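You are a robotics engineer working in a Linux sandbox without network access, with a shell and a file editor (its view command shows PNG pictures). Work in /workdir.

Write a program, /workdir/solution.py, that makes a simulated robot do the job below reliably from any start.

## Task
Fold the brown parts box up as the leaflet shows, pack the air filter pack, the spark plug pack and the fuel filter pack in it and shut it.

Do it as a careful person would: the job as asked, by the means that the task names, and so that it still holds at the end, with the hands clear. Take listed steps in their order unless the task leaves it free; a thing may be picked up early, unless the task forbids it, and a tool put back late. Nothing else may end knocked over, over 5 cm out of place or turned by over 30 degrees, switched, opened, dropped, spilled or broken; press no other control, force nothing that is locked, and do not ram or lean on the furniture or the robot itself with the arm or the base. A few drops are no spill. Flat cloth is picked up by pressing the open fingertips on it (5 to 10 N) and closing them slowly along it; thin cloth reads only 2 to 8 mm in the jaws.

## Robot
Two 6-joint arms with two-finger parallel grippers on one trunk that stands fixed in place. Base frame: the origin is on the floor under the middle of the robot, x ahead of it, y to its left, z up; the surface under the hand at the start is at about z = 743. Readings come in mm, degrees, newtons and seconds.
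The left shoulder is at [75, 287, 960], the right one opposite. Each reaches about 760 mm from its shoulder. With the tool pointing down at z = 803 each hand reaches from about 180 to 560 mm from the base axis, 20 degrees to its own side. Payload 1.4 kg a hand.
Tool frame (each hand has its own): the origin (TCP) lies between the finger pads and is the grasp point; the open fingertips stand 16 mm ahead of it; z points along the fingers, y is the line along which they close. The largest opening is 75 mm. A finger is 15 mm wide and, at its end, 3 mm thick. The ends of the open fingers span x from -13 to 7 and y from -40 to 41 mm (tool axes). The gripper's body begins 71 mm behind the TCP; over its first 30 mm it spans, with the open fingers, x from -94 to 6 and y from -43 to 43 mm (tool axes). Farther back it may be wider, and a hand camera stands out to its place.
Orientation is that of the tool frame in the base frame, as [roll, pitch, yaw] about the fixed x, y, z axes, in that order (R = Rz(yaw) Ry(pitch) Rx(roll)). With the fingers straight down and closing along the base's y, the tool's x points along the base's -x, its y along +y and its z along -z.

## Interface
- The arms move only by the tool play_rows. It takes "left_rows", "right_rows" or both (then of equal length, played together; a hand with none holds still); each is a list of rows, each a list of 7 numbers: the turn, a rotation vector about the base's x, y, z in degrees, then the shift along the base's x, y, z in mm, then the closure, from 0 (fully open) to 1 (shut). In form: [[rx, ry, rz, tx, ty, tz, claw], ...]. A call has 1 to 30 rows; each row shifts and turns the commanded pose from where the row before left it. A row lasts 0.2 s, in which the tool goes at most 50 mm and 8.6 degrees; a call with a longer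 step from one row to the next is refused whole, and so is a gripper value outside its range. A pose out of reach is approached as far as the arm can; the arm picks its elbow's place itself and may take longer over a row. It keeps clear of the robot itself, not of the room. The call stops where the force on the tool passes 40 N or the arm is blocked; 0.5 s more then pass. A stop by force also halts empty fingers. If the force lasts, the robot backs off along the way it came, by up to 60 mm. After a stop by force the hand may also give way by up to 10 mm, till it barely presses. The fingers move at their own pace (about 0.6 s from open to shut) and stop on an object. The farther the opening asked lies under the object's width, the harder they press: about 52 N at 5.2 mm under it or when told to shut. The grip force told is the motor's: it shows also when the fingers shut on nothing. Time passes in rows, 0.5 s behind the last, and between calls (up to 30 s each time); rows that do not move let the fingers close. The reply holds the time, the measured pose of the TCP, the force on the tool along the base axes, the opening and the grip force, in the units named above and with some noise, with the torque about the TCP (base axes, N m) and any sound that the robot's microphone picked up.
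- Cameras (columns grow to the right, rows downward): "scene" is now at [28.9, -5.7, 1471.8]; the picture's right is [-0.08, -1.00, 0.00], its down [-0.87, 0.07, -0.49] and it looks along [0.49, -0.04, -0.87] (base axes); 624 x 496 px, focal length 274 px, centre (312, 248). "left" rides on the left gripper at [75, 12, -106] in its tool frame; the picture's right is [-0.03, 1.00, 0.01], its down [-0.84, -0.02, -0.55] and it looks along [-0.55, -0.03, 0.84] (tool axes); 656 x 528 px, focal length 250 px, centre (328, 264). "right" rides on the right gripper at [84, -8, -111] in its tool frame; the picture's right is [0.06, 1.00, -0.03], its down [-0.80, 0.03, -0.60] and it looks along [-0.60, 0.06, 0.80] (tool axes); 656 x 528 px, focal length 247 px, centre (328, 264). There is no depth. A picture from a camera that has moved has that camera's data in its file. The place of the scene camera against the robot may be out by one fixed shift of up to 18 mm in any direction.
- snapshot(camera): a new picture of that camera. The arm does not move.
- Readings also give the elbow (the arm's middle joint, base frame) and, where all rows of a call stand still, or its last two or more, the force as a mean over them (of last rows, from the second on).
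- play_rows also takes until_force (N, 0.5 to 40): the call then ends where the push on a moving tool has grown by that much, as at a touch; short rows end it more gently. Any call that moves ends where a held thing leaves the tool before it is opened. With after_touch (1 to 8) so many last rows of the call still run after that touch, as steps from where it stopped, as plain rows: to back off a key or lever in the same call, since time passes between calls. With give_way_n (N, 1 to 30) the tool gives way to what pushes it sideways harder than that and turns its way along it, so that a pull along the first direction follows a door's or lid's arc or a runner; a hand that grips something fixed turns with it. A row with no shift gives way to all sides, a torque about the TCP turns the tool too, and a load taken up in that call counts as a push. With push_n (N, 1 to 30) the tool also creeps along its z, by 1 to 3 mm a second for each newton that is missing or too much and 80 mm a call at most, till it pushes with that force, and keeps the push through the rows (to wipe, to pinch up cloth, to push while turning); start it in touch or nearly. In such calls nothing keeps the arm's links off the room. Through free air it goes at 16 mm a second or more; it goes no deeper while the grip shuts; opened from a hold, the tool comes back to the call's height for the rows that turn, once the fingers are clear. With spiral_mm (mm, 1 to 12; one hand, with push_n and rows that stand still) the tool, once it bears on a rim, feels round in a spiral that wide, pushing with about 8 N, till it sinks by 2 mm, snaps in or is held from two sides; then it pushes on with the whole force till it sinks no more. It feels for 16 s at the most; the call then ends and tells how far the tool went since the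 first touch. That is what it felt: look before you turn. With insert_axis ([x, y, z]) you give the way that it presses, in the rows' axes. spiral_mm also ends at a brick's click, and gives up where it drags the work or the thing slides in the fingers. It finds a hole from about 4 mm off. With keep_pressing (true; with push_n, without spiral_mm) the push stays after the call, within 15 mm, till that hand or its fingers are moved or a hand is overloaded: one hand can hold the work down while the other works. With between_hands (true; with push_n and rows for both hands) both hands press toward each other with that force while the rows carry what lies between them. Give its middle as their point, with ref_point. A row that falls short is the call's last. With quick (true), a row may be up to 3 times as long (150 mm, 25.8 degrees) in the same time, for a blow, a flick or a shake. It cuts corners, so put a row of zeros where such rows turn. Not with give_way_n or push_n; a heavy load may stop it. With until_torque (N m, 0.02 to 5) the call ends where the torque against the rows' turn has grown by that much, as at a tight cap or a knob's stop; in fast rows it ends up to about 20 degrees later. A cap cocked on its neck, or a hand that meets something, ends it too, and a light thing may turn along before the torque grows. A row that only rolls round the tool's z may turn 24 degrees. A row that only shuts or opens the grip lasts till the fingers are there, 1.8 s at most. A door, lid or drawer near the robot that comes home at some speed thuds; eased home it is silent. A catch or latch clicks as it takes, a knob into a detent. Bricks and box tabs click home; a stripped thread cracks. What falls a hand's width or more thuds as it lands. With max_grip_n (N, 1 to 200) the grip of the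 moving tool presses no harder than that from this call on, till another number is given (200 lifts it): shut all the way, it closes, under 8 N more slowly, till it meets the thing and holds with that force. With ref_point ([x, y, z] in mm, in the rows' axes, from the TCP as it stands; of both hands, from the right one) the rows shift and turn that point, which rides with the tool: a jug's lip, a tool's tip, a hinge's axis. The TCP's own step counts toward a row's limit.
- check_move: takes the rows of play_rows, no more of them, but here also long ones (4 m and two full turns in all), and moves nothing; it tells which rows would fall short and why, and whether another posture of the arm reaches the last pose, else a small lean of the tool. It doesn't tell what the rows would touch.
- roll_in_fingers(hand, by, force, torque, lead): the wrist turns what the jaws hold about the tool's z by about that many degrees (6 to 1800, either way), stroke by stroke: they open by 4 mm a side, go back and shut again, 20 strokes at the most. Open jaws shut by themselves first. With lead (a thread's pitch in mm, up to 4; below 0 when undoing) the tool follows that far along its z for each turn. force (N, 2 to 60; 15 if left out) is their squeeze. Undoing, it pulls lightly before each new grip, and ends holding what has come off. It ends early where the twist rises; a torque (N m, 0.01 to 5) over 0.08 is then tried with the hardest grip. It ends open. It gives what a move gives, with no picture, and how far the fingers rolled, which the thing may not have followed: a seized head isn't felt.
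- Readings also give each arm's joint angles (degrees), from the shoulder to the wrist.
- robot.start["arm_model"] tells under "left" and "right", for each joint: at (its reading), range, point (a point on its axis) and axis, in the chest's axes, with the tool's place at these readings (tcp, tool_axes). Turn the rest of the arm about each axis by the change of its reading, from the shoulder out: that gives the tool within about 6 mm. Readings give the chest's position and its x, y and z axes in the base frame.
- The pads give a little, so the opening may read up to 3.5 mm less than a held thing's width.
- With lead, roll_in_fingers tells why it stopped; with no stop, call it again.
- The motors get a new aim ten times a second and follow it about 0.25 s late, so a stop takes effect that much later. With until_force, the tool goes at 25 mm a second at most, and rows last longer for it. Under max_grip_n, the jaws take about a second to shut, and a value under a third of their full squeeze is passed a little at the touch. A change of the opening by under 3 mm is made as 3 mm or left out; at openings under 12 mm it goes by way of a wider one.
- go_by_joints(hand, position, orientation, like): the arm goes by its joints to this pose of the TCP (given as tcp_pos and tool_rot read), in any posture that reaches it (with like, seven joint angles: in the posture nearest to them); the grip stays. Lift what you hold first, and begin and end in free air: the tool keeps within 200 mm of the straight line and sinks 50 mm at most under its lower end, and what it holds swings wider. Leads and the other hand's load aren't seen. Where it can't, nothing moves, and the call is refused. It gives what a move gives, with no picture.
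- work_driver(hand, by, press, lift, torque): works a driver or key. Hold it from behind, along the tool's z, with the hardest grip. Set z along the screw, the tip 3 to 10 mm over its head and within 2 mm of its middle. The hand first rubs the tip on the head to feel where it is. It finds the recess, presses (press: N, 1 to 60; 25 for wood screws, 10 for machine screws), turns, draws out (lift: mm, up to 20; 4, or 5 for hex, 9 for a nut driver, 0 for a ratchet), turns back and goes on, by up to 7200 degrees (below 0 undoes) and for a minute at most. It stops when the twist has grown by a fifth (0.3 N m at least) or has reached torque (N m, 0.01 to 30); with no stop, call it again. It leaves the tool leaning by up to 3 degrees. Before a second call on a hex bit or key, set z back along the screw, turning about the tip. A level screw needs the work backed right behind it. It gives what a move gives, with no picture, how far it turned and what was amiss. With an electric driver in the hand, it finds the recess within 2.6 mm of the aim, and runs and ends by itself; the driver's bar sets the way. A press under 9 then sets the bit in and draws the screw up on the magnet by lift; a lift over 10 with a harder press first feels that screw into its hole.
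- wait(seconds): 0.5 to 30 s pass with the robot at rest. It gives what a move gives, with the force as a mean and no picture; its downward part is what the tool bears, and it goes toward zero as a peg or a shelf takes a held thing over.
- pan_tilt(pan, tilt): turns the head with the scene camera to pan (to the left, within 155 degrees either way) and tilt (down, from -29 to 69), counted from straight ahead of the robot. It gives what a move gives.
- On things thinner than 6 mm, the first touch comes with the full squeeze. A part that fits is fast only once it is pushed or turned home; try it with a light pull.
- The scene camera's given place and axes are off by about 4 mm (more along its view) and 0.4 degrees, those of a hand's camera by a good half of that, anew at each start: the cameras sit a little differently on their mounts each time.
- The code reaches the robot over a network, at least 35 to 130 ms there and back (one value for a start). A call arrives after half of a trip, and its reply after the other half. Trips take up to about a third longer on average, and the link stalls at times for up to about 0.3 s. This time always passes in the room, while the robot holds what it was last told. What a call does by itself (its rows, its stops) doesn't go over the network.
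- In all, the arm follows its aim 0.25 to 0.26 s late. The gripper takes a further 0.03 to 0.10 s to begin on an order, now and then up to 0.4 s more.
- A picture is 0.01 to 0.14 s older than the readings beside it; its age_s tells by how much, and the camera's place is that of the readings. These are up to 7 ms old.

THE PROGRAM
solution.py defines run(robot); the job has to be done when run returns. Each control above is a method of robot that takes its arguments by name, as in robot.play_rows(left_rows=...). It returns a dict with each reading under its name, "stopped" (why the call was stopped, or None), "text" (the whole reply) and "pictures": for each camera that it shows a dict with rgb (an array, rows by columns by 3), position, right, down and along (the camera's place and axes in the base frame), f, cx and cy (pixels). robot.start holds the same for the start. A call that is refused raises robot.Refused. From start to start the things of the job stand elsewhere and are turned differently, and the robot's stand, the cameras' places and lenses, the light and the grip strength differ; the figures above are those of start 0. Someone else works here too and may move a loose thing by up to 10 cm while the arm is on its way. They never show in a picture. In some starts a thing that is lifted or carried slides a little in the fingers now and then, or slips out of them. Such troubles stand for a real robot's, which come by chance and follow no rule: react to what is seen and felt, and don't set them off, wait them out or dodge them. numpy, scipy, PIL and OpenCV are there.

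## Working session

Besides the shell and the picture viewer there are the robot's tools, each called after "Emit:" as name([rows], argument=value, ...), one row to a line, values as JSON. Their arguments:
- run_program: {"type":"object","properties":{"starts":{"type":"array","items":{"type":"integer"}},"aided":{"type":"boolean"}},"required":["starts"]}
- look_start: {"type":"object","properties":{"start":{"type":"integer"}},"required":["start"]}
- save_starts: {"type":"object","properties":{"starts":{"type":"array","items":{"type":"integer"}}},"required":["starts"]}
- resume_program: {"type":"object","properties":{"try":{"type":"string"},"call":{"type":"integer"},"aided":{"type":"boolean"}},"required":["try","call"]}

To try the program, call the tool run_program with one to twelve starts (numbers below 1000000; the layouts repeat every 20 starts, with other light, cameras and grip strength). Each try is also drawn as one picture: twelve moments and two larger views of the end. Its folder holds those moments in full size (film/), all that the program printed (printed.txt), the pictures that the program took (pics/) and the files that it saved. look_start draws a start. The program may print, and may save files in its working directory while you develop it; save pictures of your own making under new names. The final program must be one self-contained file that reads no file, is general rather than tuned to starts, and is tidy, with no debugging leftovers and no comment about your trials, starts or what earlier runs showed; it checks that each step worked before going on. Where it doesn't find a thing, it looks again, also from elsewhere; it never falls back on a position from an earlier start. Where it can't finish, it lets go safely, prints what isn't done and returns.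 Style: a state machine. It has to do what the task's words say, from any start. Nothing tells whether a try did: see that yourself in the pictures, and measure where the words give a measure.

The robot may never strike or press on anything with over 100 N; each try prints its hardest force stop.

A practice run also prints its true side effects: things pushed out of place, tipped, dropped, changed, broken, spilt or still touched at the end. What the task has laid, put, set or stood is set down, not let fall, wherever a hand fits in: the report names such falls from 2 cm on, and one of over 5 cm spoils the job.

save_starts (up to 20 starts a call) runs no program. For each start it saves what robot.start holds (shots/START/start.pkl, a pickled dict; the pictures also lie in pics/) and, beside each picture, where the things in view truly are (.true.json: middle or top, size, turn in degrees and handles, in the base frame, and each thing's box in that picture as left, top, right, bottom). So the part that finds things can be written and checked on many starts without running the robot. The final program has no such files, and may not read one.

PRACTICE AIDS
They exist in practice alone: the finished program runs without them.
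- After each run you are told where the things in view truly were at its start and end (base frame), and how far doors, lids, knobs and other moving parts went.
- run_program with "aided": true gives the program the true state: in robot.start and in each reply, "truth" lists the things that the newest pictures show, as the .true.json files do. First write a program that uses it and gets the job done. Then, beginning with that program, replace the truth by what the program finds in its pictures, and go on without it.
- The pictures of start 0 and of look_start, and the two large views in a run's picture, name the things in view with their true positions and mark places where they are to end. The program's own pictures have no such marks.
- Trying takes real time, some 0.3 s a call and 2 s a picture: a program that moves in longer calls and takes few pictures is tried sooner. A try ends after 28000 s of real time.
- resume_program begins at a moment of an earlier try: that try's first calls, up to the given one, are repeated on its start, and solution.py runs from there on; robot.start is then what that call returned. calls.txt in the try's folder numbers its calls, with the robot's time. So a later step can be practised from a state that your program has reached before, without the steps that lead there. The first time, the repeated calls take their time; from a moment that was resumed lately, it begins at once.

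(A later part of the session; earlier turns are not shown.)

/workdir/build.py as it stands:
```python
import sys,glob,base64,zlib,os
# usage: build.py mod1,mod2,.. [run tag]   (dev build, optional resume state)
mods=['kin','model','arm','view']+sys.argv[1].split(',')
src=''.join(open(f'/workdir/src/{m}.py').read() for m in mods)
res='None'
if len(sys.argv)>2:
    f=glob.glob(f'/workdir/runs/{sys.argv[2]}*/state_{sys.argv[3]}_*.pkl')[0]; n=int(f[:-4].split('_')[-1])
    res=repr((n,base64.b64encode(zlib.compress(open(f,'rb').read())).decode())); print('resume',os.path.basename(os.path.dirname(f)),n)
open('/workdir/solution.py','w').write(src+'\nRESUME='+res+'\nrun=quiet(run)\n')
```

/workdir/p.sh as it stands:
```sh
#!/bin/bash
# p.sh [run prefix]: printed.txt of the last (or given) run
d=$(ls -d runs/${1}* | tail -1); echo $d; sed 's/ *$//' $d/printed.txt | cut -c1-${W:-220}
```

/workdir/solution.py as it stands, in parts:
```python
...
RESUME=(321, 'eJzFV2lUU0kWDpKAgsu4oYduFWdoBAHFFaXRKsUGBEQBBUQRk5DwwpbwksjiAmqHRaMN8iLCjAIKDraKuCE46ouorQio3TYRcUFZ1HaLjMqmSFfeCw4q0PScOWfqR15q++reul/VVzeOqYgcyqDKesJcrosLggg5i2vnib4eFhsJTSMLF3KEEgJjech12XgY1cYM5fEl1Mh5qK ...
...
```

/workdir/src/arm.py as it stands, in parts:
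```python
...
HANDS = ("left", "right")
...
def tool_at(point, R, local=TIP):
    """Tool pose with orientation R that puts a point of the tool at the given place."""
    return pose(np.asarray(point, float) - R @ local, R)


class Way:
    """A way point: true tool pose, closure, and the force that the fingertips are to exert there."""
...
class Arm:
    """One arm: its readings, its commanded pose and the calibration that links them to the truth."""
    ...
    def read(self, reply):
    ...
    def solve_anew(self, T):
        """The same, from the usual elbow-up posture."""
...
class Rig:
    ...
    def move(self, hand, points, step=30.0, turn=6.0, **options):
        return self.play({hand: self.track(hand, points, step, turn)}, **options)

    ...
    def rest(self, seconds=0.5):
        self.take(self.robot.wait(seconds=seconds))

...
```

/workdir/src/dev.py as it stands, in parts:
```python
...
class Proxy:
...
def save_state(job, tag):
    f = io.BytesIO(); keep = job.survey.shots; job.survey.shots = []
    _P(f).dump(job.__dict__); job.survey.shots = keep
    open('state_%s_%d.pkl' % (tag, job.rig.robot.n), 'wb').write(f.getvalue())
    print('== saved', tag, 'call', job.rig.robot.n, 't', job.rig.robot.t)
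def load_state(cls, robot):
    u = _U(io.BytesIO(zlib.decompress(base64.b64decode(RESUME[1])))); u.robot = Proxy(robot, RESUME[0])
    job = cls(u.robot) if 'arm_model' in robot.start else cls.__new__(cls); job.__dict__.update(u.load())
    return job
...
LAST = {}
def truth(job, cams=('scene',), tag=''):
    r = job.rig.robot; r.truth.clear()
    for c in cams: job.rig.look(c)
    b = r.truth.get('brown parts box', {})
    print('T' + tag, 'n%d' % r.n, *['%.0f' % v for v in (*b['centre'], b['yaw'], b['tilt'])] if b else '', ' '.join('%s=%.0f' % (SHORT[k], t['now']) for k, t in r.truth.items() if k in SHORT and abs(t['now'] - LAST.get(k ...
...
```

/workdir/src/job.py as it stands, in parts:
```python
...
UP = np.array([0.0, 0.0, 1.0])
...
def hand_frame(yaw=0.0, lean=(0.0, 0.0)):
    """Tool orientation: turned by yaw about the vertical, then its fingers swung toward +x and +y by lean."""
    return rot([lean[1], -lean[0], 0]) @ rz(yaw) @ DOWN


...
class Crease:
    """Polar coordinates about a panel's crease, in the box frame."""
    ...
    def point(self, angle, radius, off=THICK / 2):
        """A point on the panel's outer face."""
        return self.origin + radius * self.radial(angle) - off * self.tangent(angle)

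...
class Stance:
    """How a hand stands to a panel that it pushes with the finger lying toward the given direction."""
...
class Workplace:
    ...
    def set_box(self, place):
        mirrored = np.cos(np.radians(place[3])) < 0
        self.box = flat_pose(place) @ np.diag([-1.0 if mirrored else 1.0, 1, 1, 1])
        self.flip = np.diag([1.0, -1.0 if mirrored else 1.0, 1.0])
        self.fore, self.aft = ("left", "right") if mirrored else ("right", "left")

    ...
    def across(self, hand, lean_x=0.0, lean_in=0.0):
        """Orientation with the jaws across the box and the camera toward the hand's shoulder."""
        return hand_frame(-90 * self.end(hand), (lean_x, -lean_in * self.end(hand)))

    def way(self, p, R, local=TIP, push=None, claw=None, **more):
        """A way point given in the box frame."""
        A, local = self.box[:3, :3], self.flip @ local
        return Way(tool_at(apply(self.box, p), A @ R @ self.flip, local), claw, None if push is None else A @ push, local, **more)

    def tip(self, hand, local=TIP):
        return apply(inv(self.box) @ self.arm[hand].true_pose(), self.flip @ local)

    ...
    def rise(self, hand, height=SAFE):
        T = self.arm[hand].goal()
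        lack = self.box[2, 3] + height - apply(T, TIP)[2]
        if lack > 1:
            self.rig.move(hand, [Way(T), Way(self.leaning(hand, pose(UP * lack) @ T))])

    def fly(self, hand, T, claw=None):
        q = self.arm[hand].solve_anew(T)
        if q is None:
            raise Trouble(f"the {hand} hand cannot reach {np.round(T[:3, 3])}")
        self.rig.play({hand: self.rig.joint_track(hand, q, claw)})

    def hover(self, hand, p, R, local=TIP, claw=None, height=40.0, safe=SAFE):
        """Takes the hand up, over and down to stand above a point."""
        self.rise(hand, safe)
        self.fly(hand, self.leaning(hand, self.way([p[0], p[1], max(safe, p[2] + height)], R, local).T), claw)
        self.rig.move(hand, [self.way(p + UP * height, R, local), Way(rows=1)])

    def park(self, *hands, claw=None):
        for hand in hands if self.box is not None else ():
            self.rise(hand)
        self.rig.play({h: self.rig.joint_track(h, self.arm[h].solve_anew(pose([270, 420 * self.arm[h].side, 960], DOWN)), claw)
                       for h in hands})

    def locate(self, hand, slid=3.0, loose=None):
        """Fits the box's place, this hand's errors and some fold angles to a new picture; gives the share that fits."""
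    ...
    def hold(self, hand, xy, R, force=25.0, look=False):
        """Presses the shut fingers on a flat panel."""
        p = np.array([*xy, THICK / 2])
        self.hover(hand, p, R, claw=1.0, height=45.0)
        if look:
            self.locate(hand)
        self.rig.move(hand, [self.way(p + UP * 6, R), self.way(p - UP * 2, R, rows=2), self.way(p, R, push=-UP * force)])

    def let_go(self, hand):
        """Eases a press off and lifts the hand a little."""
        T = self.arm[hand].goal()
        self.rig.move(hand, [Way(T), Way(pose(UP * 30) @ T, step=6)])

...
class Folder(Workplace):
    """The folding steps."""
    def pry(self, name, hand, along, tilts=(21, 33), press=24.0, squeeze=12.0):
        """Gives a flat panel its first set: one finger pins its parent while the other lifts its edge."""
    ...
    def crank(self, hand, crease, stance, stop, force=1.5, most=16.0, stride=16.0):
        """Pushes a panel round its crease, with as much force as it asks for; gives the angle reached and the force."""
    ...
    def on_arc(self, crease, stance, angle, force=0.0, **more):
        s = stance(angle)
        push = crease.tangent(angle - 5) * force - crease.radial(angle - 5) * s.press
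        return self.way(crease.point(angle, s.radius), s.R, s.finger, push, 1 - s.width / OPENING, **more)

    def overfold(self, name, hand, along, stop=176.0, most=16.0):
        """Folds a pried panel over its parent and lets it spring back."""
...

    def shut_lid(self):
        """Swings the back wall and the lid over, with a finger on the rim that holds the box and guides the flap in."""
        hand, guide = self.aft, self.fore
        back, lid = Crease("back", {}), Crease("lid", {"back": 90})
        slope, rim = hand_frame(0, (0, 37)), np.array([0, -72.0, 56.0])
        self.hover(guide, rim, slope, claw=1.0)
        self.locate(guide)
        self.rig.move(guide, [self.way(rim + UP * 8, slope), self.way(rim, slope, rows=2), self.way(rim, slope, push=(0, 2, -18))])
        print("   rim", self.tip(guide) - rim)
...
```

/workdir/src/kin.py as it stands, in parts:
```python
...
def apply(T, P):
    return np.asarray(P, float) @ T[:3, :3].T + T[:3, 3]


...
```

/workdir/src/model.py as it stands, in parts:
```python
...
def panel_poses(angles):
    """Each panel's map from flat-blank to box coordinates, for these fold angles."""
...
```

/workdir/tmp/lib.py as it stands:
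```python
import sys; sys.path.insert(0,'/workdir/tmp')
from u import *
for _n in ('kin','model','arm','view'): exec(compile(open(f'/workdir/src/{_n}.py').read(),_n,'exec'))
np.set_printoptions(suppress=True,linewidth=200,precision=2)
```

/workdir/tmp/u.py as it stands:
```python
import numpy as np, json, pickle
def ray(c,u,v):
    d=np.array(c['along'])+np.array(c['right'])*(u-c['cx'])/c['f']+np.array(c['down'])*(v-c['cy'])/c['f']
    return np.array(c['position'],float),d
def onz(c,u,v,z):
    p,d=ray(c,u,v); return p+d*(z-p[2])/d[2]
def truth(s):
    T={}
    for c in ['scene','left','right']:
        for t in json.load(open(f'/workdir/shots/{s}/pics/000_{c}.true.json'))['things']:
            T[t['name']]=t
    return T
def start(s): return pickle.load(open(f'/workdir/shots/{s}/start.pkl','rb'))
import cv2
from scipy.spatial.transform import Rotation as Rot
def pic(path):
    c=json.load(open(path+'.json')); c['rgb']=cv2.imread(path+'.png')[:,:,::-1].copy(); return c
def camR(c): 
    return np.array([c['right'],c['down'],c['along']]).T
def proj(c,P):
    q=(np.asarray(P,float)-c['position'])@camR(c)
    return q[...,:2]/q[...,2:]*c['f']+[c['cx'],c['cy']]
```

```bash
cd /workdir
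cat > src/exp2.py <<'E'

def run(robot):
    job=load_state(Folder,robot); job.rig.carrying=False
    job.fly(job.aft,job.way((0,200,150),hand_frame(-45,(10,-5))).T,0.0); job.rig.rest(); job.locate(job.aft,12)
    for n,al in (('wing+',235),('wing-',235),('flap',0)):
        job.pry(n,job.aft,al)
    job.park(job.aft); save_state(job,'wp')
    for n,s in (('wing+',1),('wing-',-1),('flap',0)):
        job.hold(job.fore,(-s*40,160 if s else 170),job.across(job.fore,5+8*s,32),25)
        job.overfold(n,job.aft,255*abs(s),176 if s else 155,9); truth(job,(job.aft,)); job.park(job.aft); job.let_go(job.fore)
    job.park(*HANDS); truth(job); save_state(job,'wings')
    job.shut_lid(); job.park(job.fore); job.park(job.aft); truth(job); save_state(job,'shut')
E
python3 build.py job,dev,exp2 035 click
```

```text
resume 035_start1 357
```

Emit:
resume_program(try="035_start1", call=357, aided=true)

```text
start 1: the program ran to its end; ended at 794 s after 232 calls; force stops 0; side effects: kit box flap is still touched; picture: runs/036_start1/film.png
truly, at the start (base frame, mm): brown parts box middle [324.0, -103.0, 734.0], turned 2.0 degrees; air filter pack middle [324.0, -352.0, 743.0], turned 176.0 degrees; brown parts box inside top [324.0, -101.0, 735.0], turned 2.0 degrees; spark plug pack middle [484.0, -377.0, 745.0], turned -32.0 degrees; fuel filter pack middle [420.0, 356.0, 744.0], turned -130.0 degrees; brown parts box inner wall middle [328.0, -270.0, 734.0], turned to -0.0 degrees (shut 90.0, open 0.0); brown parts box wall top middle [327.0, -241.0, 734.0], turned to -0.0 degrees (shut 90.0, open 0.0); brown parts box lid middle [318.0, 109.0, 734.0], turned to 0.0 degrees (shut 90.0, open 0.0); brown parts box front wall middle [327.0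, -211.0, 734.0], turned to -0.0 degrees (shut 90.0, open 0.0); brown parts box back wall middle [321.0, 6.0, 734.0], turned to -0.0 degrees (shut 90.0, open 0.0); brown parts box left lid wing middle [205.0, 109.0, 734.0], turned to 0.0 degrees (shut 90.0, open 0.0); brown parts box left back ear middle [198.0, 2.0, 734.0], turned to 0.0 degrees (shut 90.0, open 0.0); brown parts box right front ear middle [450.0, -207.0, 734.0], turned to -0.0 degrees (shut 90.0, open 0.0); brown parts box lid flap middle [315.0, 207.0, 734.0], turned to 0.0 degrees (shut 90.0, open 0.0); brown parts box left front ear middle [204.0, -213.0, 734.0], turned to -0.0 degrees (shut 90.0, open 0.0); brown parts box right lid wing middle [430.0, 115.0, 734.0], turned to 0.0 degrees (shut 90.0, open 0.0)
truly, at the end (base frame, mm): brown parts box middle [284.0, 160.0, 760.0], turned 0.0 degrees; air filter pack middle [324.0, -505.0, 743.0], turned 180.0 degrees; brown parts box inside top [284.0, 161.0, 762.0], turned 0.0 degrees; spark plug pack middle [489.0, -488.0, 745.0], turned 22.0 degrees; fuel filter pack middle [420.0, 356.0, 744.0], turned -130.0 degrees; brown parts box lid flap middle [279.0, 404.0, 923.0], turned to 46.8 degrees (shut 90.0, open 0.0); brown parts box lid middle [282.0, 346.0, 850.0], turned to 23.8 degrees (shut 90.0, open 0.0); brown parts box right lid wing middle [373.0, 335.0, 871.0], turned to 89.6 degrees (shut 90.0, open 0.0); brown parts box left lid wing middle [190.0, 335.0, 864.0], turned to 92.6 degrees (shut 90.0, open 0.0); brown parts box back wall middle [284.0, 263.0, 791.0], turned to 1.2 degrees (shut 90.0, open 0.0); brown parts box right back ear middle [353.0, 239.0, 814.0], turned to 65.2 degrees (shut 90.0, open 0.0); brown parts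 box left back ear middle [213.0, 239.0, 809.0], turned to 65.4 degrees (shut 90.0, open 0.0); brown parts box right side middle [380.0, 152.0, 789.0], turned to 89.2 degrees (shut 90.0, open 0.0); brown parts box left side middle [187.0, 153.0, 782.0], turned to 89.2 degrees (shut 90.0, open 0.0); brown parts box wall top middle [283.0, 69.0, 789.0], turned to 90.3 degrees (shut 90.0, open 0.0); brown parts box inner wall middle [284.0, 80.0, 765.0], turned to 88.9 degrees (shut 90.0, open 0.0)
truly, parts that move: brown parts box inner wall turns from 90 (shut) to 0 (open) degrees: -0 at the start, -0 to 108.6 on the way, 88.9 at the end; brown parts box wall top turns from 90 (shut) to 0 (open) degrees: -0 at the start, -0 to 90.4 on the way, 90.3 at the end; brown parts box lid turns from 90 (shut) to 0 (open) degrees: 0 at the start, -4.7 to 46.1 on the way, 23.8 at the end; brown parts box front wall turns from 90 (shut) to 0 (open) degrees: -0 at the start, -0 to 90.5 on the way, 89.5 at the end; brown parts box back wall turns from 90 (shut) to 0 (open) degrees: -0 at the start, -2.8 to 7.3 on the way, 1.2 at the end; brown parts box left lid wing turns from 90 (shut) to 0 (open) degrees: 0 at the start, 0 to 172 on the way, 92.6 at the end; brown parts box left back ear turns from 90 (shut) to 0 (open) degrees: 0 at the start, 0 to 66 on the way, 65.4 at the end; brown parts box right front ear turns from 90 (shut) to 0 (open) degrees: -0 at the start, -0 to 89.6 on the way, 89.6 at the end
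```

```bash
cd /workdir && W=300 ./p.sh | grep -v "pry\|locate"; ls runs/036*/pics/*.png | tail -12 | sed 's/.*\///' | tr '\n' ' '
```

```text
runs/036_start1
   # 361 left hand out of reach, approached as far as the arm can: row 7 (row 7: the arm can't take that pose from this posture; short by 16.0 mm and 6.0 degrees)
T n368 389 -75 734 0 0 wing+=33 bear+=83 bear-=65 side+=89 side-=89 inner=90 rim=89
T n373 389 -75 734 0 0 wing+=57
T n384 388 -75 734 0 0 wing-=10 wing+=26
T n389 388 -76 734 0 0 wing-=59
T n400 389 -74 734 0 0 flap=11 wing-=28 front=90
T n405 389 -73 734 0 0 flap=54
== saved wp call 409 t 576.5
   crank 13/33/2.0 23/30/2.0 34/30/2.4 44/28/2.7 58/30/3.1 69/29/3.1 83/28/3.4 89/28/3.1 97/28/4.2 108/28/5.0 126/28/5.3 140/28/4.6 149/28/4.3 159/28/4.9 174/28/5.4
T n432 389 -74 734 0 0 flap=25 wing+=171
T n435 389 -74 734 0 0 wing+=90
   crank 24/34/2.0 35/39/0.7 39/41/1.0 41/40/2.3 48/40/3.9 54/39/4.9 72/38/5.9 90/37/5.2 100/37/4.4 114/36/4.9 128/36/4.6 144/35/4.5 156/34/4.2 171/34/4.2 174/33/3.9
T n461 389 -73 734 0 0 wing-=172
T n464 389 -73 734 0 0 wing-=93
   crank 16/40/2.0 23/38/1.4 32/36/2.2 40/34/3.0 45/33/3.6 52/33/4.9 70/35/5.7 98/39/5.0 116/37/3.5 130/36/2.7 140/35/2.6 150/35/3.0 155/34/3.5
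T n488 390 -73 734 0 0 flap=155
T n491 390 -73 734 0 0 flap=83
T n496 390 -73 734 0 0 fear-=90
== saved wings call 496 t 693.4
   rim [ 2.3 -2.9 -4.6]
   flap 2.6
T n505 389 -82 760 0 19 lid=-5
   crank 12/206/0.5 16/206/0.1 20/204/0.0 24/203/0.0 27/201/0.0 31/198/0.0 34/199/0.0 36/199/0.0 38/199/0.2 39/199/0.3 41/198/0.5 43/198/0.7 44/198/0.9 46/198/1.1 47/197/1.4 49/197/1.6 51/194/1.8 53/192/1.9 56/192/2.1 59/190/2.1 62/188/2.1 66/186/2.0 70/185/1.9 74/183/1.8 78/182/1.6 82/179/1.5 86/17
T n537 380 -243 738 -1 3 flap=-3 back=7 lid=46
   crank 9/113/1.5 13/109/1.5 17/107/1.4 22/105/1.4 27/101/1.3 31/103/1.2 33/103/1.1 35/103/1.4 36/103/1.8 37/103/2.2 37/103/2.6 37/103/3.2 38/102/3.8 38/102/4.4 38/102/4.9 38/101/5.5 39/99/6.1 40/98/6.5 40/97/7.1 41/89/7.6 43/86/8.0
T n560 385 -325 734 0 0 flap=23 back=-0 lid=35 bear+=65
   crank 42/87/1.5 42/87/2.1 42/87/2.8 42/87/3.3 42/87/3.9 43/85/4.5 43/85/5.0 43/85/5.6 43/83/6.2 44/81/6.8 45/80/7.3 49/72/7.7 58/61/7.8 81/54/7.0
T n576 387 -341 734 1 0 flap=54 lid=12
   crank 96/66/1.5
T n579 387 -359 739 1 1 flap=57 lid=10 back=-3
   crank 99/94/2.5
T n583 380 -391 741 0 2 flap=52
T n589 284 160 760 0 17 flap=47 lid=24 back=1
== saved shut call 589 t 793.5

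562_left.png 594_right.png 595_scene.png 617_right.png 618_scene.png 633_right.png 634_scene.png 636_right.png 637_scene.png 640_right.png 641_scene.png 647_scene.png 
```

```bash
cd /workdir
python3 - <<'E'
s=open('src/job.py').read()
i=s.index('    def shut_lid(self):')
s=s[:i]+'''    def raise_back(self):
        """Folds the back wall up by the lid, while the other hand holds the box by its front wall."""
        hand, holder = self.aft, self.fore
        back, lid = Crease("back", {}), Crease("lid", {"back": 90})
        wall = np.array([0, -78.0, 28.0])
        self.hover(holder, wall, hand_frame(), claw=0.55, height=55)
        self.locate(holder)
        self.rig.move(holder, [self.way(wall, hand_frame(), step=15), Way(claw=1.0, rows=4), Way(rows=3), self.way(wall, hand_frame(0, (0, -3)), push=-UP * 15)])
        print("   wall", self.arm[holder].width)
        grasp = Crease("flap", {}).point(self.angles["flap"], 24, 0)

        def carried(a, **more):
            T = panel_poses({"back": a})["back"]
            return self.way(apply(T, grasp), T[:3, :3] @ hand_frame(0, (0, -a / 4)), **more)

        self.hover(hand, grasp, hand_frame(), claw=0.5)
        self.rig.move(hand, [carried(0), carried(0, claw=1.0, rows=4), Way(rows=3)], max_grip_n=15)
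        print("   flap", self.arm[hand].width)
        self.rig.move(hand, [carried(a) for a in (*range(4, 41, 4), 34, 28, 22)] + [carried(22, claw=0.6, rows=3)])
        truth(self, (hand,))
        first = lid_lifting(0)
        self.rig.move(hand, [self.way((0, 255, 155), hand_frame()), self.way((0, 330, 130), first.R, claw=1.0), self.way((0, 310, 20), first.R), self.on_arc(back, lid_lifting, 7)], max_grip_n=200)
        self.crank(hand, back, lid_lifting, 95, 0.5, 5.0, 6.0)
        truth(self, (holder, "scene"))
        self.crank(hand, lid, lid_closing, 24, 1.5, 6.0, 7.0)
        truth(self, (holder, "scene"))
        self.rig.move(hand, [self.on_arc(back, lid_lifting, a) for a in (90, 80, 70, 60)])
        self.rig.move(holder, [self.way(wall, hand_frame()), Way(claw=0.55, rows=3), self.way(wall + UP * 55, hand_frame())])
        self.angles.update(back=48, lid=16)
        truth(self, (holder, "scene"))

    def shut_lid(self):
        """Swings the lid over, with a finger on the rim that holds the box and guides the flap in."""
        hand, guide = self.aft, self.fore
        back, lid = Crease("back", {}), Crease("lid", {"back": 90})
        slope, rim = hand_frame(0, (0, 37)), np.array([0, -73.0, 56.0])
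        self.rig.move(guide, [self.way(rim + UP * 30, slope), self.way(rim + UP * 8, slope), self.way(rim, slope, rows=2), self.way(rim, slope, push=(0, 1, -12))])
        print("   rim", self.tip(guide) - rim)
        self.crank(hand, back, lid_lifting, 100, 0.3, 5.0, 6.0)
        for stop in (45, 65, 78):
            self.crank(hand, lid, lid_closing, stop, 1.5, 8.0, 7.0)
            truth(self, (guide, "scene"))
        self.rig.move(guide, [self.way(rim, slope), self.way(rim - slope[:, 2] * 60, slope, step=8)])
        self.crank(hand, lid, lid_closing, 92, 2.5, 12.0, 7.0)
        truth(self, (guide, "scene"))
        self.let_go(hand)


def lid_lifting(a):
    return Stance(hand_frame(0, (0, -38)), (0, -1, 0), np.interp(a, (10, 50, 90), (197, 190, 172)), 0.0)


def lid_closing(a):
    return Stance(hand_frame(0, (0, -36)), (0, -1, 0), np.interp(a, (0, 30), (118, 105)), 0.0, np.interp(a, (10, 30, 70), (0, 1.0, 0)))
'''
open('src/job.py','w').write(s)
E
cat > src/exp2.py <<'E'

def run(robot):
    job=load_state(Folder,robot); job.rig.carrying=False
    job.raise_back(); save_state(job,'back')
    job.shut_lid(); job.park(job.fore); job.park(job.aft); truth(job); save_state(job,'shut')
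    job.rig.rest(30); LAST.clear(); truth(job)
E
python3 build.py job,dev,exp2 036 wings
```

```text
resume 036_start1 496
```

Emit:
resume_program(try="036_start1", call=496, aided=true)

```text
start 1: the program ran to its end; ended at 821 s after 86 calls; force stops 0; side effects: none; picture: runs/037_start1/film.png
truly, at the start (base frame, mm): brown parts box middle [324.0, -103.0, 734.0], turned 2.0 degrees; air filter pack middle [324.0, -352.0, 743.0], turned 176.0 degrees; brown parts box inside top [324.0, -101.0, 735.0], turned 2.0 degrees; spark plug pack middle [484.0, -377.0, 745.0], turned -32.0 degrees; fuel filter pack middle [420.0, 356.0, 744.0], turned -130.0 degrees; brown parts box inner wall middle [328.0, -270.0, 734.0], turned to -0.0 degrees (shut 90.0, open 0.0); brown parts box wall top middle [327.0, -241.0, 734.0], turned to -0.0 degrees (shut 90.0, open 0.0); brown parts box lid middle [318.0, 109.0, 734.0], turned to 0.0 degrees (shut 90.0, open 0.0); brown parts box front wall middle [327.0, -211.0, 734.0], turned to -0.0 degrees (shut 90.0, open 0.0); brown parts box back wall middle [321.0, 6.0, 734.0], turned to -0.0 degrees (shut 90.0, open 0.0); brown parts box left lid wing middle [205.0, 109.0, 734.0], turned to 0.0 degrees (shut 90.0, open 0.0); brown parts box left back ear middle [198.0, 2.0, 734.0], turned to 0.0 degrees (shut 90.0, open 0.0); brown parts box right front ear middle [450.0, -207.0, 734.0], turned to -0.0 degrees (shut 90.0, open 0.0); brown parts box lid flap middle [315.0, 207.0, 734.0], turned to 0.0 degrees (shut 90.0, open 0.0); brown parts box left front ear middle [204.0, -213.0, 734.0], turned to -0.0 degrees (shut 90.0, open 0.0); brown parts box right lid wing middle [430.0, 115.0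, 734.0], turned to 0.0 degrees (shut 90.0, open 0.0)
truly, at the end (base frame, mm): brown parts box middle [389.0, -76.0, 734.0], turned 0.0 degrees; air filter pack middle [324.0, -352.0, 743.0], turned 176.0 degrees; brown parts box inside top [389.0, -74.0, 736.0], turned 0.0 degrees; spark plug pack middle [484.0, -377.0, 745.0], turned -32.0 degrees; fuel filter pack middle [420.0, 356.0, 744.0], turned -130.0 degrees; brown parts box lid flap middle [389.0, 196.0, 810.0], turned to 83.5 degrees (shut 90.0, open 0.0); brown parts box left lid wing middle [298.0, 126.0, 782.0], turned to 92.7 degrees (shut 90.0, open 0.0); brown parts box wall top middle [389.0, -155.0, 787.0], turned to 88.5 degrees (shut 90.0, open 0.0); brown parts box lid middle [389.0, 130.0, 761.0], turned to 21.4 degrees (shut 90.0, open 0.0); brown parts box front wall middle [389.0, -158.0, 761.0], turned to 89.5 degrees (shut 90.0, open 0.0); brown parts box inner wall middle [389.0, -151.0, 761.0], turned to 90.7 degrees (shut 90.0, open 0.0); brown parts box right lid wing middle [481.0, 126.0, 782.0], turned to 89.7 degrees (shut 90.0, open 0.0); brown parts box left side middle [292.0, -76.0, 761.0], turned to 89.2 degrees (shut 90.0, open 0.0); brown parts box left back ear middle [319.0, 14.0, 761.0], turned to 65.5 degrees (shut 90.0, open 0.0); brown parts box back wall middle [389.0, 32.0, 734.0], turned to -0.5 degrees (shut 90.0, open 0.0)
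truly, parts that move: brown parts box inner wall turns from 90 (shut) to 0 (open) degrees: -0 at the start, -0 to 90.9 on the way, 90.7 at the end; brown parts box wall top turns from 90 (shut) to 0 (open) degrees: -0 at the start, -0 to 89.8 on the way, 88.5 at the end; brown parts box lid turns from 90 (shut) to 0 (open) degrees: 0 at the start, 0 to 59.5 on the way, 21.4 at the end; brown parts box front wall turns from 90 (shut) to 0 (open) degrees: -0 at the start, -0 to 90.5 on the way, 89.5 at the end; brown parts box back wall turns from 90 (shut) to 0 (open) degrees: -0 at the start, -0.5 to -0 on the way, -0.5 at the end; brown parts box left lid wing turns from 90 (shut) to 0 (open) degrees: 0 at the start, 0 to 172 on the way, 92.7 at the end; brown parts box left back ear turns from 90 (shut) to 0 (open) degrees: 0 at the start, 0 to 65.5 on the way, 65.5 at the end; brown parts box right front ear turns from 90 (shut) to 0 (open) degrees: -0 at the start, -0 to -0 on the way, -0 at the end
```

```bash
cd /workdir && W=250 ./p.sh
```

```text
runs/037_start1
   locate right 0.8 192 [ 1.   4.9 -0.1] [-0.1 -0.3  0.7] []
   wall 8.9
   flap 2.6
T n505 389 -74 734 0 0 rim=90 inner=91 front=90 flap=78 fear-=90 lid=11 side+=89 side-=89 wing+=90 wing-=93 bear+=83
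   crank 10/210/0.5 14/209/0.3 17/207/0.2 20/206/0.1 23/205/0.1 27/203/0.1 30/202/0.0 33/200/0.0 36/198/0.0 39/196/0.0 42/194/0.1 44/192/0.1 47/190/0.2 50/189/0.2 53/189/0.3 56/187/0.2 60/186/0.2 64/183/0.1 68/182/0.0 72/180/0.0 77/180/0.0 81/178/0.0
T n533 389 -74 734 0 0 bear-=66 lid=21
   crank 12/114/1.5 18/108/1.2 24/103/0.9
T n538 389 -74 734 0 0
T n542 389 -74 734 0 0 flap=84
== saved back call 542 t 750.9
   rim [ -5.3 -11.2 -22. ]
   crank 65/183/0.3 69/180/0.0 73/181/0.0 77/179/0.0 81/176/0.0 85/173/0.0 89/172/0.0 93/171/0.0 97/172/0.0 101/171/0.0
   crank 22/103/1.5 28/99/1.3 33/98/1.0 38/96/0.8 44/97/0.6
T n560 389 -76 734 0 0
   crank 51/97/1.5 57/97/1.1 64/97/0.7
T n565 389 -76 734 0 0
   crank 72/97/1.5 79/98/0.9
T n569 389 -76 734 0 0
   crank 90/94/2.5 99/97/1.5
T n574 389 -76 734 0 0
T n580 389 -76 734 0 0
== saved shut call 580 t 789.8
T n582 389 -76 734 0 0 flap=84 wing-=93 rim=88 lid=21 front=90 inner=91 wing+=90 side-=89 bear-=66
```

```bash
cd /workdir
python3 - <<'E'
s=open('src/job.py').read()
s=s.replace('''        wall = np.array([0, -78.0, 28.0])
        self.hover(holder, wall, hand_frame(), claw=0.55, height=55)
        self.locate(holder)
        self.rig.move(holder, [self.way(wall, hand_frame(), step=15), Way(claw=1.0, rows=4), Way(rows=3), self.way(wall, hand_frame(0, (0, -3)), push=-UP * 15)])
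        print("   wall", self.arm[holder].width)
''','''        wall = np.array([0, -78.0, 28.0])
''')
s=s.replace('''    def raise_back(self):''','''    def clamp(self):
        holder, wall = self.fore, np.array([0, -78.0, 28.0])
        self.hover(holder, wall, hand_frame(), claw=0.55, height=55)
        self.locate(holder)
        self.rig.move(holder, [self.way(wall, hand_frame(), step=15), Way(claw=1.0, rows=4), Way(rows=3), self.way(wall, hand_frame(0, (0, -3)), push=-UP * 15)])
        print("   wall", self.arm[holder].width)

    def tuck_ear(self, name, hand):
        s = 1 if name.endswith("+") else -1
        crease = Crease(name, {"side" + name[-1]: 90}, s * (96.5 + 28))

        def stance(a):
            return Stance(self.across(hand, 0, 26), (s, 0, 0), np.interp(a, (20, 90, 160), (42, 35, 40)))

        first = stance(20)
        self.hover(hand, crease.point(20, first.radius), first.R, first.finger, claw=0.0, height=65)
        self.locate(hand, loose={name: 8})
        self.rig.move(hand, [self.on_arc(crease, stance, a, step=20) for a in (20, 35, 50)])
        angle, _ = self.crank(hand, crease, stance, 166, 1.0, 6.0)
        truth(self, (hand,))
        self.angles[name] = 92
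        self.rig.move(hand, [self.on_arc(crease, stance, a) for a in (150, 135, 115, 95, 70)])
        self.rise(hand)
        truth(self, (hand,))

    def raise_back(self):''')
open('src/job.py','w').write(s)
E
cat > src/exp2.py <<'E'

def run(robot):
    job=load_state(Folder,robot); job.rig.carrying=False
    job.clamp()
    job.tuck_ear('bear+',job.aft); job.tuck_ear('bear-',job.aft); save_state(job,'tuck')
    job.raise_back(); save_state(job,'back')
    if LAST.get('back wall',0)<25: return
    job.shut_lid(); job.park(job.fore); job.park(job.aft); truth(job); save_state(job,'shut')
    job.rig.rest(30); LAST.clear(); truth(job)
E
python3 build.py job,dev,exp2 036 wings
```

```text
resume 036_start1 496
```

Emit:
resume_program(try="036_start1", call=496, aided=true)

```text
start 1: the program ran to its end; ended at 781 s after 76 calls; force stops 0; side effects: none; picture: runs/038_start1/film.png
truly, at the start (base frame, mm): brown parts box middle [324.0, -103.0, 734.0], turned 2.0 degrees; air filter pack middle [324.0, -352.0, 743.0], turned 176.0 degrees; brown parts box inside top [324.0, -101.0, 735.0], turned 2.0 degrees; spark plug pack middle [484.0, -377.0, 745.0], turned -32.0 degrees; fuel filter pack middle [420.0, 356.0, 744.0], turned -130.0 degrees; brown parts box inner wall middle [328.0, -270.0, 734.0], turned to -0.0 degrees (shut 90.0, open 0.0); brown parts box wall top middle [327.0, -241.0, 734.0], turned to -0.0 degrees (shut 90.0, open 0.0); brown parts box lid middle [318.0, 109.0, 734.0], turned to 0.0 degrees (shut 90.0, open 0.0); brown parts box front wall middle [327.0, -211.0, 734.0], turned to -0.0 degrees (shut 90.0, open 0.0); brown parts box back wall middle [321.0, 6.0, 734.0], turned to -0.0 degrees (shut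 90.0, open 0.0); brown parts box left lid wing middle [205.0, 109.0, 734.0], turned to 0.0 degrees (shut 90.0, open 0.0); brown parts box left back ear middle [198.0, 2.0, 734.0], turned to 0.0 degrees (shut 90.0, open 0.0); brown parts box right front ear middle [450.0, -207.0, 734.0], turned to -0.0 degrees (shut 90.0, open 0.0); brown parts box lid flap middle [315.0, 207.0, 734.0], turned to 0.0 degrees (shut 90.0, open 0.0); brown parts box left front ear middle [204.0, -213.0, 734.0], turned to -0.0 degrees (shut 90.0, open 0.0); brown parts box right lid wing middle [430.0, 115.0, 734.0], turned to 0.0 degrees (shut 90.0, open 0.0)
truly, at the end (base frame, mm): brown parts box middle [389.0, -75.0, 734.0], turned 0.0 degrees; air filter pack middle [324.0, -352.0, 743.0], turned 176.0 degrees; brown parts box inside top [389.0, -73.0, 735.0], turned 0.0 degrees; spark plug pack middle [484.0, -377.0, 745.0], turned -32.0 degrees; fuel filter pack middle [420.0, 356.0, 744.0], turned -130.0 degrees; brown parts box wall top middle [389.0, -153.0, 787.0], turned to 88.2 degrees (shut 90.0, open 0.0); brown parts box inner wall middle [389.0, -150.0, 761.0], turned to 91.0 degrees (shut 90.0, open 0.0); brown parts box front wall middle [389.0, -157.0, 761.0], turned to 89.5 degrees (shut 90.0, open 0.0); brown parts box left front ear middle [321.0, -153.0, 761.0], turned to 89.6 degrees (shut 90.0, open 0.0); brown parts box right side middle [486.0, -76.0, 761.0], turned to 89.2 degrees (shut 90.0, open 0.0); brown parts box left side middle [293.0, -74.0, 761.0], turned to 89.2 degrees (shut 90.0, open 0.0); brown parts box lid middle [391.0, 136.0, 740.0], turned to -1.5 degrees (shut 90.0, open 0.0); brown parts box right lid wing middle [483.0, 138.0, 761.0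], turned to 89.7 degrees (shut 90.0, open 0.0); brown parts box right back ear middle [458.0, -3.0, 761.0], turned to 102.0 degrees (shut 90.0, open 0.0); brown parts box back wall middle [390.0, 33.0, 736.0], turned to 3.6 degrees (shut 90.0, open 0.0); brown parts box left lid wing middle [300.0, 140.0, 761.0], turned to 92.7 degrees (shut 90.0, open 0.0)
truly, parts that move: brown parts box inner wall turns from 90 (shut) to 0 (open) degrees: -0 at the start, -0 to 91 on the way, 91 at the end; brown parts box wall top turns from 90 (shut) to 0 (open) degrees: -0 at the start, -0 to 89.7 on the way, 88.2 at the end; brown parts box lid turns from 90 (shut) to 0 (open) degrees: 0 at the start, -2.3 to 3.2 on the way, -1.5 at the end; brown parts box front wall turns from 90 (shut) to 0 (open) degrees: -0 at the start, -0 to 90.5 on the way, 89.5 at the end; brown parts box back wall turns from 90 (shut) to 0 (open) degrees: -0 at the start, -0 to 3.6 on the way, 3.6 at the end; brown parts box left lid wing turns from 90 (shut) to 0 (open) degrees: 0 at the start, 0 to 92.7 on the way, 92.7 at the end; brown parts box left back ear turns from 90 (shut) to 0 (open) degrees: 0 at the start, 0 to 172 on the way, 92.2 at the end; brown parts box right front ear turns from 90 (shut) to 0 (open) degrees: -0 at the start, -0 to 90 on the way, 90 at the end
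```

```bash
cd /workdir && W=330 ./p.sh
```

```text
runs/038_start1
   locate right 0.8 194 [ 1.1  4.7 -0.1] [-0.1 -0.3  0.8] []
   wall 8.9
   locate left 0.73 167 [-1.3  1.8 -0.1] [ 1.  -1.1  2.3] [-0.2]
   # 515 left hand out of reach, approached as far as the arm can: row 1 (row 1: the arm would meet the other arm; short by 3.0 mm and 1.0 degrees)
   # 516 left hand out of reach, approached as far as the arm can: row 1 (row 1: the arm would meet the other arm; short by 13.0 mm and 3.0 degrees)
   # 517 left hand out of reach, approached as far as the arm can: row 1 (row 1: the arm would meet the other arm; short by 17.0 mm and 4.0 degrees)
   # 518 left hand out of reach, approached as far as the arm can: row 1 (row 1: the arm would meet the other arm; short by 21.0 mm and 4.0 degrees)
   # 519 left hand out of reach, approached as far as the arm can: row 1 (row 1: the arm would meet the other arm; short by 21.0 mm and 5.0 degrees)
   # 520 left hand out of reach, approached as far as the arm can: row 1 (row 1: the arm would meet the other arm; short by 25.0 mm and 5.0 degrees)
   crank 65/43/1.0 75/38/0.3 89/36/0.8 100/35/0.6 112/34/0.9 125/34/1.1 142/32/1.0 155/33/0.5 161/34/0.5 162/33/1.3 162/33/2.2 162/33/3.0 162/33/3.8 162/33/4.6 162/33/5.4 162/33/6.0
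T n521 390 -75 734 0 0 rim=90 inner=91 front=90 bear+=172 fear+=90 fear-=90 side+=89 bear-=65 side-=89 wing+=90
T n524 390 -75 734 0 0 bear+=102
   locate left 0.73 168 [ 1.8 -3.1 -0.5] [2.  0.2 2.6] [-0.5]
   crank 84/43/1.0 103/42/0.0 116/45/0.0 126/44/0.0 136/47/0.6 149/48/1.0 161/48/0.9 166/47/1.2
T n537 390 -75 734 0 0 bear-=172
T n540 390 -75 734 0 0 bear-=92
== saved tuck call 540 t 740.9
   flap 2.6
T n545 390 -75 734 0 0 flap=83 lid=-2 wing-=93
   crank 11/200/0.5 15/198/0.2 19/197/0.0 23/196/0.0 27/191/0.0 31/191/0.0 36/189/0.0 41/187/0.0 47/186/0.0 53/184/0.0 59/180/0.0 66/179/0.0 73/180/0.0 80/178/0.0 87/175/0.0 94/174/0.0
T n564 390 -75 734 0 0 back=4
   crank 15/116/1.5 23/107/0.7
T n568 390 -75 734 0 0
T n572 389 -75 734 0 0
== saved back call 572 t 780.8
```

```bash
cd /workdir
python3 - <<'E'
s=open('src/job.py').read()
s=s.replace('''(*range(4, 41, 4), 34, 28, 22)] + [carried(22, claw=0.6, rows=3)])''','''range(4, 57, 4)])
        truth(self, (holder,))
        self.rig.move(hand, [carried(a) for a in range(50, 19, -6)] + [carried(20, claw=0.6, rows=3)])''')
s=s.replace('self.way((0, 310, 20), first.R), self.on_arc(back, lid_lifting, 7)]','self.way((0, 310, 8), first.R), self.on_arc(back, lid_lifting, 2, rows=3)]')
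open('src/job.py','w').write(s)
s=open('src/exp2.py').read()
s=s.replace("    job.clamp()\n","").replace("    job.tuck_ear('bear+',job.aft); job.tuck_ear('bear-',job.aft); save_state(job,'tuck')\n","")
open('src/exp2.py','w').write(s)
E
python3 build.py job,dev,exp2 038 tuck
```

```text
resume 038_start1 540
```

Emit:
resume_program(try="038_start1", call=540, aided=true)

```text
start 1: the program ran to its end; ended at 750 s after 3 calls; force stops 0; side effects: kit box front is still touched; kit box inner is still touched; kit box flap is still touched; picture: runs/039_start1/film.png
truly, at the start (base frame, mm): brown parts box middle [324.0, -103.0, 734.0], turned 2.0 degrees; air filter pack middle [324.0, -352.0, 743.0], turned 176.0 degrees; brown parts box inside top [324.0, -101.0, 735.0], turned 2.0 degrees; spark plug pack middle [484.0, -377.0, 745.0], turned -32.0 degrees; fuel filter pack middle [420.0, 356.0, 744.0], turned -130.0 degrees; brown parts box inner wall middle [328.0, -270.0, 734.0], turned to -0.0 degrees (shut 90.0, open 0.0); brown parts box wall top middle [327.0, -241.0, 734.0], turned to -0.0 degrees (shut 90.0, open 0.0); brown parts box lid middle [318.0, 109.0, 734.0], turned to 0.0 degrees (shut 90.0, open 0.0); brown parts box front wall middle [327.0, -211.0, 734.0], turned to -0.0 degrees (shut 90.0, open 0.0); brown parts box back wall middle [321.0, 6.0, 734.0], turned to -0.0 degrees (shut 90.0, open 0.0); brown parts box left lid wing middle [205.0, 109.0, 734.0], turned to 0.0 degrees (shut 90.0, open 0.0); brown parts box left back ear middle [198.0, 2.0, 734.0], turned to 0.0 degrees (shut 90.0, open 0.0); brown parts box right front ear middle [450.0, -207.0, 734.0], turned to -0.0 degrees (shut 90.0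, open 0.0); brown parts box lid flap middle [315.0, 207.0, 734.0], turned to 0.0 degrees (shut 90.0, open 0.0); brown parts box left front ear middle [204.0, -213.0, 734.0], turned to -0.0 degrees (shut 90.0, open 0.0); brown parts box right lid wing middle [430.0, 115.0, 734.0], turned to 0.0 degrees (shut 90.0, open 0.0)
truly, at the end (base frame, mm): brown parts box middle [390.0, -75.0, 734.0], turned 0.0 degrees; air filter pack middle [324.0, -352.0, 743.0], turned 176.0 degrees; brown parts box inside top [390.0, -73.0, 735.0], turned 0.0 degrees; spark plug pack middle [484.0, -377.0, 745.0], turned -32.0 degrees; fuel filter pack middle [420.0, 356.0, 744.0], turned -130.0 degrees; brown parts box wall top middle [389.0, -152.0, 787.0], turned to 89.6 degrees (shut 90.0, open 0.0); brown parts box inner wall middle [389.0, -150.0, 761.0], turned to 90.9 degrees (shut 90.0, open 0.0); brown parts box front wall middle [389.0, -156.0, 761.0], turned to 90.5 degrees (shut 90.0, open 0.0); brown parts box lid flap middle [391.0, 212.0, 756.0], turned to 91.3 degrees (shut 90.0, open 0.0); brown parts box right front ear middle [457.0, -153.0, 761.0], turned to 90.0 degrees (shut 90.0, open 0.0); brown parts box left front ear middle [322.0, -153.0, 761.0], turned to 90.0 degrees (shut 90.0, open 0.0); brown parts box lid middle [391.0, 136.0, 734.0], turned to -0.0 degrees (shut 90.0, open 0.0); brown parts box right lid wing middle [483.0, 139.0, 754.0], turned to 89.7 degrees (shut 90.0, open 0.0); brown parts box right side middle [486.0, -75.0, 761.0], turned to 89.2 degrees (shut 90.0, open 0.0); brown parts box left side middle [293.0, -74.0, 761.0], turned to 89.2 degrees (shut 90.0, open 0.0); brown parts box left lid wing middle [300.0, 140.0, 754.0],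 turned to 92.7 degrees (shut 90.0, open 0.0)
truly, parts that move: brown parts box inner wall turns from 90 (shut) to 0 (open) degrees: -0 at the start, -0 to 91 on the way, 90.9 at the end; brown parts box wall top turns from 90 (shut) to 0 (open) degrees: -0 at the start, -0 to 89.6 on the way, 89.6 at the end; brown parts box lid turns from 90 (shut) to 0 (open) degrees: 0 at the start, 0 to 0 on the way, -0 at the end; brown parts box front wall turns from 90 (shut) to 0 (open) degrees: -0 at the start, -0 to 90.5 on the way, 90.5 at the end; brown parts box back wall turns from 90 (shut) to 0 (open) degrees: -0 at the start, -0 to -0 on the way, 0 at the end; brown parts box left lid wing turns from 90 (shut) to 0 (open) degrees: 0 at the start, 0 to 92.7 on the way, 92.7 at the end; brown parts box left back ear turns from 90 (shut) to 0 (open) degrees: 0 at the start, 0 to 172 on the way, 92.2 at the end; brown parts box right front ear turns from 90 (shut) to 0 (open) degrees: -0 at the start, -0 to 90 on the way, 90 at the end
```

```bash
cd /workdir && W=330 ./p.sh
```

```text
runs/039_start1
   flap 2.6
Traceback (most recent call last):
  File "solution.py", line 1166, in g
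    try: f(robot)
         ~^^^^^^^
  File "solution.py", line 1173, in run
    job.raise_back(); save_state(job,'back')
    ~~~~~~~~~~~~~~^^
  File "solution.py", line 1080, in raise_back
    self.rig.move(hand, [carried(a) for a in range(4, 57, 4)])
    ~~~~~~~~~~~~~^^^^^^^^^^^^^^^^^^^^^^^^^^^^^^^^^^^^^^^^^^^^^
  File "solution.py", line 338, in move
    return self.play({hand: self.track(hand, points, step, turn)}, **options)
                            ~~~~~~~~~~^^^^^^^^^^^^^^^^^^^^^^^^^^
  File "solution.py", line 332, in track
    raise Trouble(f"the {hand} hand cannot reach {np.round(goal[:3, 3])}")
<run_path>.Trouble: the left hand cannot reach [390. 142. 912.]
```

```bash
cd /workdir && cat dry.py; cat > tmp/r.py <<'E'
from lib import *
exec(open('/workdir/src/job.py').read())
st=start(1); a=Arm('left',st); print(a.chain.range.T)
for p in ((385,210,760),(385,160,880),(385,110,920),(385,-20,900),(385,-100,800)):
  for yaw in (0,-90):
    ok=[l for l in range(-70,71,2) if a.solve_anew(tool_at(p,hand_frame(yaw,(0,l)))) is not None]
    print(p,yaw,min(ok),max(ok),a.solve_anew(tool_at(p,hand_frame(yaw,(0,max(ok))))))
E
cd tmp; python3 r.py
```

```text
# dry run of solution.py: kinematics only (arms follow exactly) + clearance report; truth angles are all argv[1]
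import pickle,sys,collections,inspect,numpy as np
from scipy.spatial import ConvexHull
g={'__name__':'sol'}; exec(compile(open('solution.py').read(),'solution.py','exec'),g)
st=pickle.load(open('shots/7/start.pkl','rb'))
ap=g['apply']
def box(x,y,z): return np.array([[a,b,c] for a in x for b in y for c in z],float)
def pts(V):
    h=ConvexHull(V); E={tuple(sorted((s[i],s[(i+1)%3]))) for s in h.simplices for i in range(3)}
    return np.vstack([np.linspace(V[a],V[b],int(np.linalg.norm(V[a]-V[b])/10)+2) for a,b in E]),h.equations
_c={}
def hand(w):
    w=round(w/5)*5
    if w not in _c:
        F=g['FINGER']
        _c[w]={'finger':None,'f1':pts((F+[0,w/2,0])),'f2':pts((F+[0,w/2,0])*[1,-1,1]),'body':pts(box((-94,8),(-50,50),(-68,-105))),
               'wrist':pts(box((-76,-12),(-32,32),(-105,-240))),'cam':pts(box((55,110),(-32,32),(-92,-140))),'brk':pts(box((-12,80),(-20,20),(-120,-150)))}
        del _c[w]['finger']
    return _c[w]
def parts(a,q,c):
    T,P,_=a.chain.frames(q+a.offset)
    out={k:(ap(T,p),e,g['inv'](T)) for k,(p,e) in hand(75*(1-c)).items()}
    caps={'fore':np.linspace(P[2],P[3],14),'w2':np.linspace(P[3],P[4],4)}
    return out,caps
def dist(P,part): return (ap(part[2],P)@part[1][:,:3].T+part[1][:,3]).max(1).min()
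PL=pts(box((-100,150),(-400,400),(870,919)))+(np.eye(4),)
worst={}; Z0=[735]
def note(k,d,where):
    if d<8 and d<worst.get((where,k),99): worst[(where,k)]=d
def check(s,cur,where,z0):
    A={h:parts(s.arm[h],*cur[h]) for h in cur}
    for h,o in (('left','right'),('right','left')):
        for k,p in A[h][0].items():
            note((h,k,'plate'),dist(p[0],PL),where)
            if k[0]!='f': note((h,k,'table'),p[0][:,2].min()-z0,where)
            for k2,p2 in A[o][0].items():
                if np.linalg.norm(p[0].mean(0)-p2[0].mean(0))<190: note((h,k,o,k2),dist(p[0],p2),where)
            for k2,c in A[o][1].items(): note((h,k,o,k2),dist(c,p)-36,where)
        for k,c in A[h][1].items(): note((h,k,'plate'),dist(c,PL)-36,where)
    for k,c in A['left'][1].items():
        for k2,c2 in A['right'][1].items(): note((k,k2),np.linalg.norm(c[:,None]-c2,axis=2).min()-72,where)
class R:
    start=st; Refused=Exception
    def __getattr__(s,k): return lambda **kw: {'text':''}
src=open('solution.py').read().split('\n'); first=next(i for i,l in enumerate(src) if l.startswith('# ---- The job'))
def play(s,tracks,**o):
    fr=[f for f in inspect.stack(0)[1:] if f.filename=='solution.py' and f.lineno>first]
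    where='<'.join('%s:%d'%(f.function,f.lineno) for f in fr[:3] if f.function!='g')
    n=max(map(len,tracks.values()))
    for k in range(n):
        cur={h:(a.q,a.claw) for h,a in s.arm.items()}
        for h,t in tracks.items(): cur[h]=t[min(k,len(t)-1)][:2]
        if k%2==0 or k==n-1: check(s,cur,where,Z0[0])
    for h,t in tracks.items():
        a=s.arm[h]; a.q,a.claw,a.push=t[-1]; a.q_read=a.q.copy(); a.as_read=a.chain.fk(a.q); a.aim=a.as_read.copy(); a.width=75*(1-a.claw)
        for q,c,F in t:
            m=a.chain.margin(q+a.wind_up(q,F))
            if m<2: note((h,'joint margin'),m,where)
    return True
g['Rig'].play=play; g['Rig'].rest=lambda s,t=0:None; g['Rig'].look=lambda s,c:None
def truth(job,*a,**k): job.rig.robot.truth=collections.defaultdict(lambda:{'now':float(sys.argv[1]) if len(sys.argv)>1 else 999})
g['truth']=truth; g['save_state']=lambda *a:None; g['print']=lambda *a,**k:None; g['DRY']=True
g['open']=lambda *a:open('/dev/null','wb')
g['run'](R())
by=collections.defaultdict(list)
for (w,k),d in worst.items(): by[w].append((d,k))
for w,l in by.items(): print(w,*['%s %.0f;'%(' '.join(k),d) for d,k in sorted(l)[:2]])
print('dry done')
[[-148.  -88.    2.  -88.    2. -118.]
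 [ 173.  118.  175.   88.  178.  118.]]
(385, 210, 760) 0 -70 56 [ 32.85  71.66  61.4   85.74 134.14  49.12]
(385, 210, 760) -90 -68 60 [ 39.89  78.46  62.84  86.71 131.63 -30.88]
(385, 160, 880) 0 -70 32 [ 32.36  47.65  63.63  87.2  116.58  36.78]
(385, 160, 880) -90 -70 36 [ 41.32  49.63  69.06  86.94 116.19 -42.61]
(385, 110, 920) 0 -70 14 [ 32.09  42.49  57.72  87.32 101.82  32.88]
(385, 110, 920) -90 -70 16 [ 41.36  41.43  63.06  86.24 101.93 -47.5 ]
(385, -20, 900) 0 -70 -2 [40.04 55.61 37.39 85.7  88.47 40.07]
(385, -20, 900) -90 -70 -2 [ 48.03  55.01  38.13  85.37  88.66 -41.94]
(385, -100, 800) 0 -70 -6 [45.58 79.34 13.85 82.47 85.8  45.76]
(385, -100, 800) -90 -70 -8 [ 52.39  74.05  23.28  76.3   85.13 -37.33]
```

```bash
cd /workdir && python3 - <<'E'
s=open('src/job.py').read()
s=s.replace('''        def carried(a, **more):
            T = panel_poses({"back": a})["back"]
            return self.way(apply(T, grasp), T[:3, :3] @ hand_frame(0, (0, -a / 4)), **more)
''','''        def carried(a, lean=None, **more):
            return self.way(back.point(a, 206.5, 0), hand_frame(0, (0, min(a, 12) if lean is None else lean)), np.array([0, 0, 24.0]), **more)
''')
s=s.replace('range(4, 57, 4)','range(4, 53, 4)').replace("[carried(a) for a in range(50, 19, -6)] + [carried(20, claw=0.6, rows=3)]","[carried(a) for a in range(46, 19, -6)] + [carried(18, 0), carried(18, 0, claw=0.6, rows=3)]")
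open('src/job.py','w').write(s)
E
cat > src/exp2.py <<'E'

def run(robot):
    if RESUME: job=load_state(Folder,robot); job.rig.carrying=False
    else:
        job=Folder(Proxy(robot)); job.park(*HANDS); job.set_box([390,-75,735,1]); job.angles['flap']=83; job.clamp(); LAST['back wall']=30
    job.raise_back(); save_state(job,'back')
    if LAST.get('back wall',0)<20: return
    job.shut_lid(); job.park(job.fore); job.park(job.aft); truth(job); save_state(job,'shut')
    job.rig.rest(30); LAST.clear(); truth(job)
E
python3 build.py job,dev,exp2; python3 dry.py | sed 's/  *$//'; python3 build.py job,dev,exp2 038 tuck
```

```text
dry done
resume 038_start1 540
```

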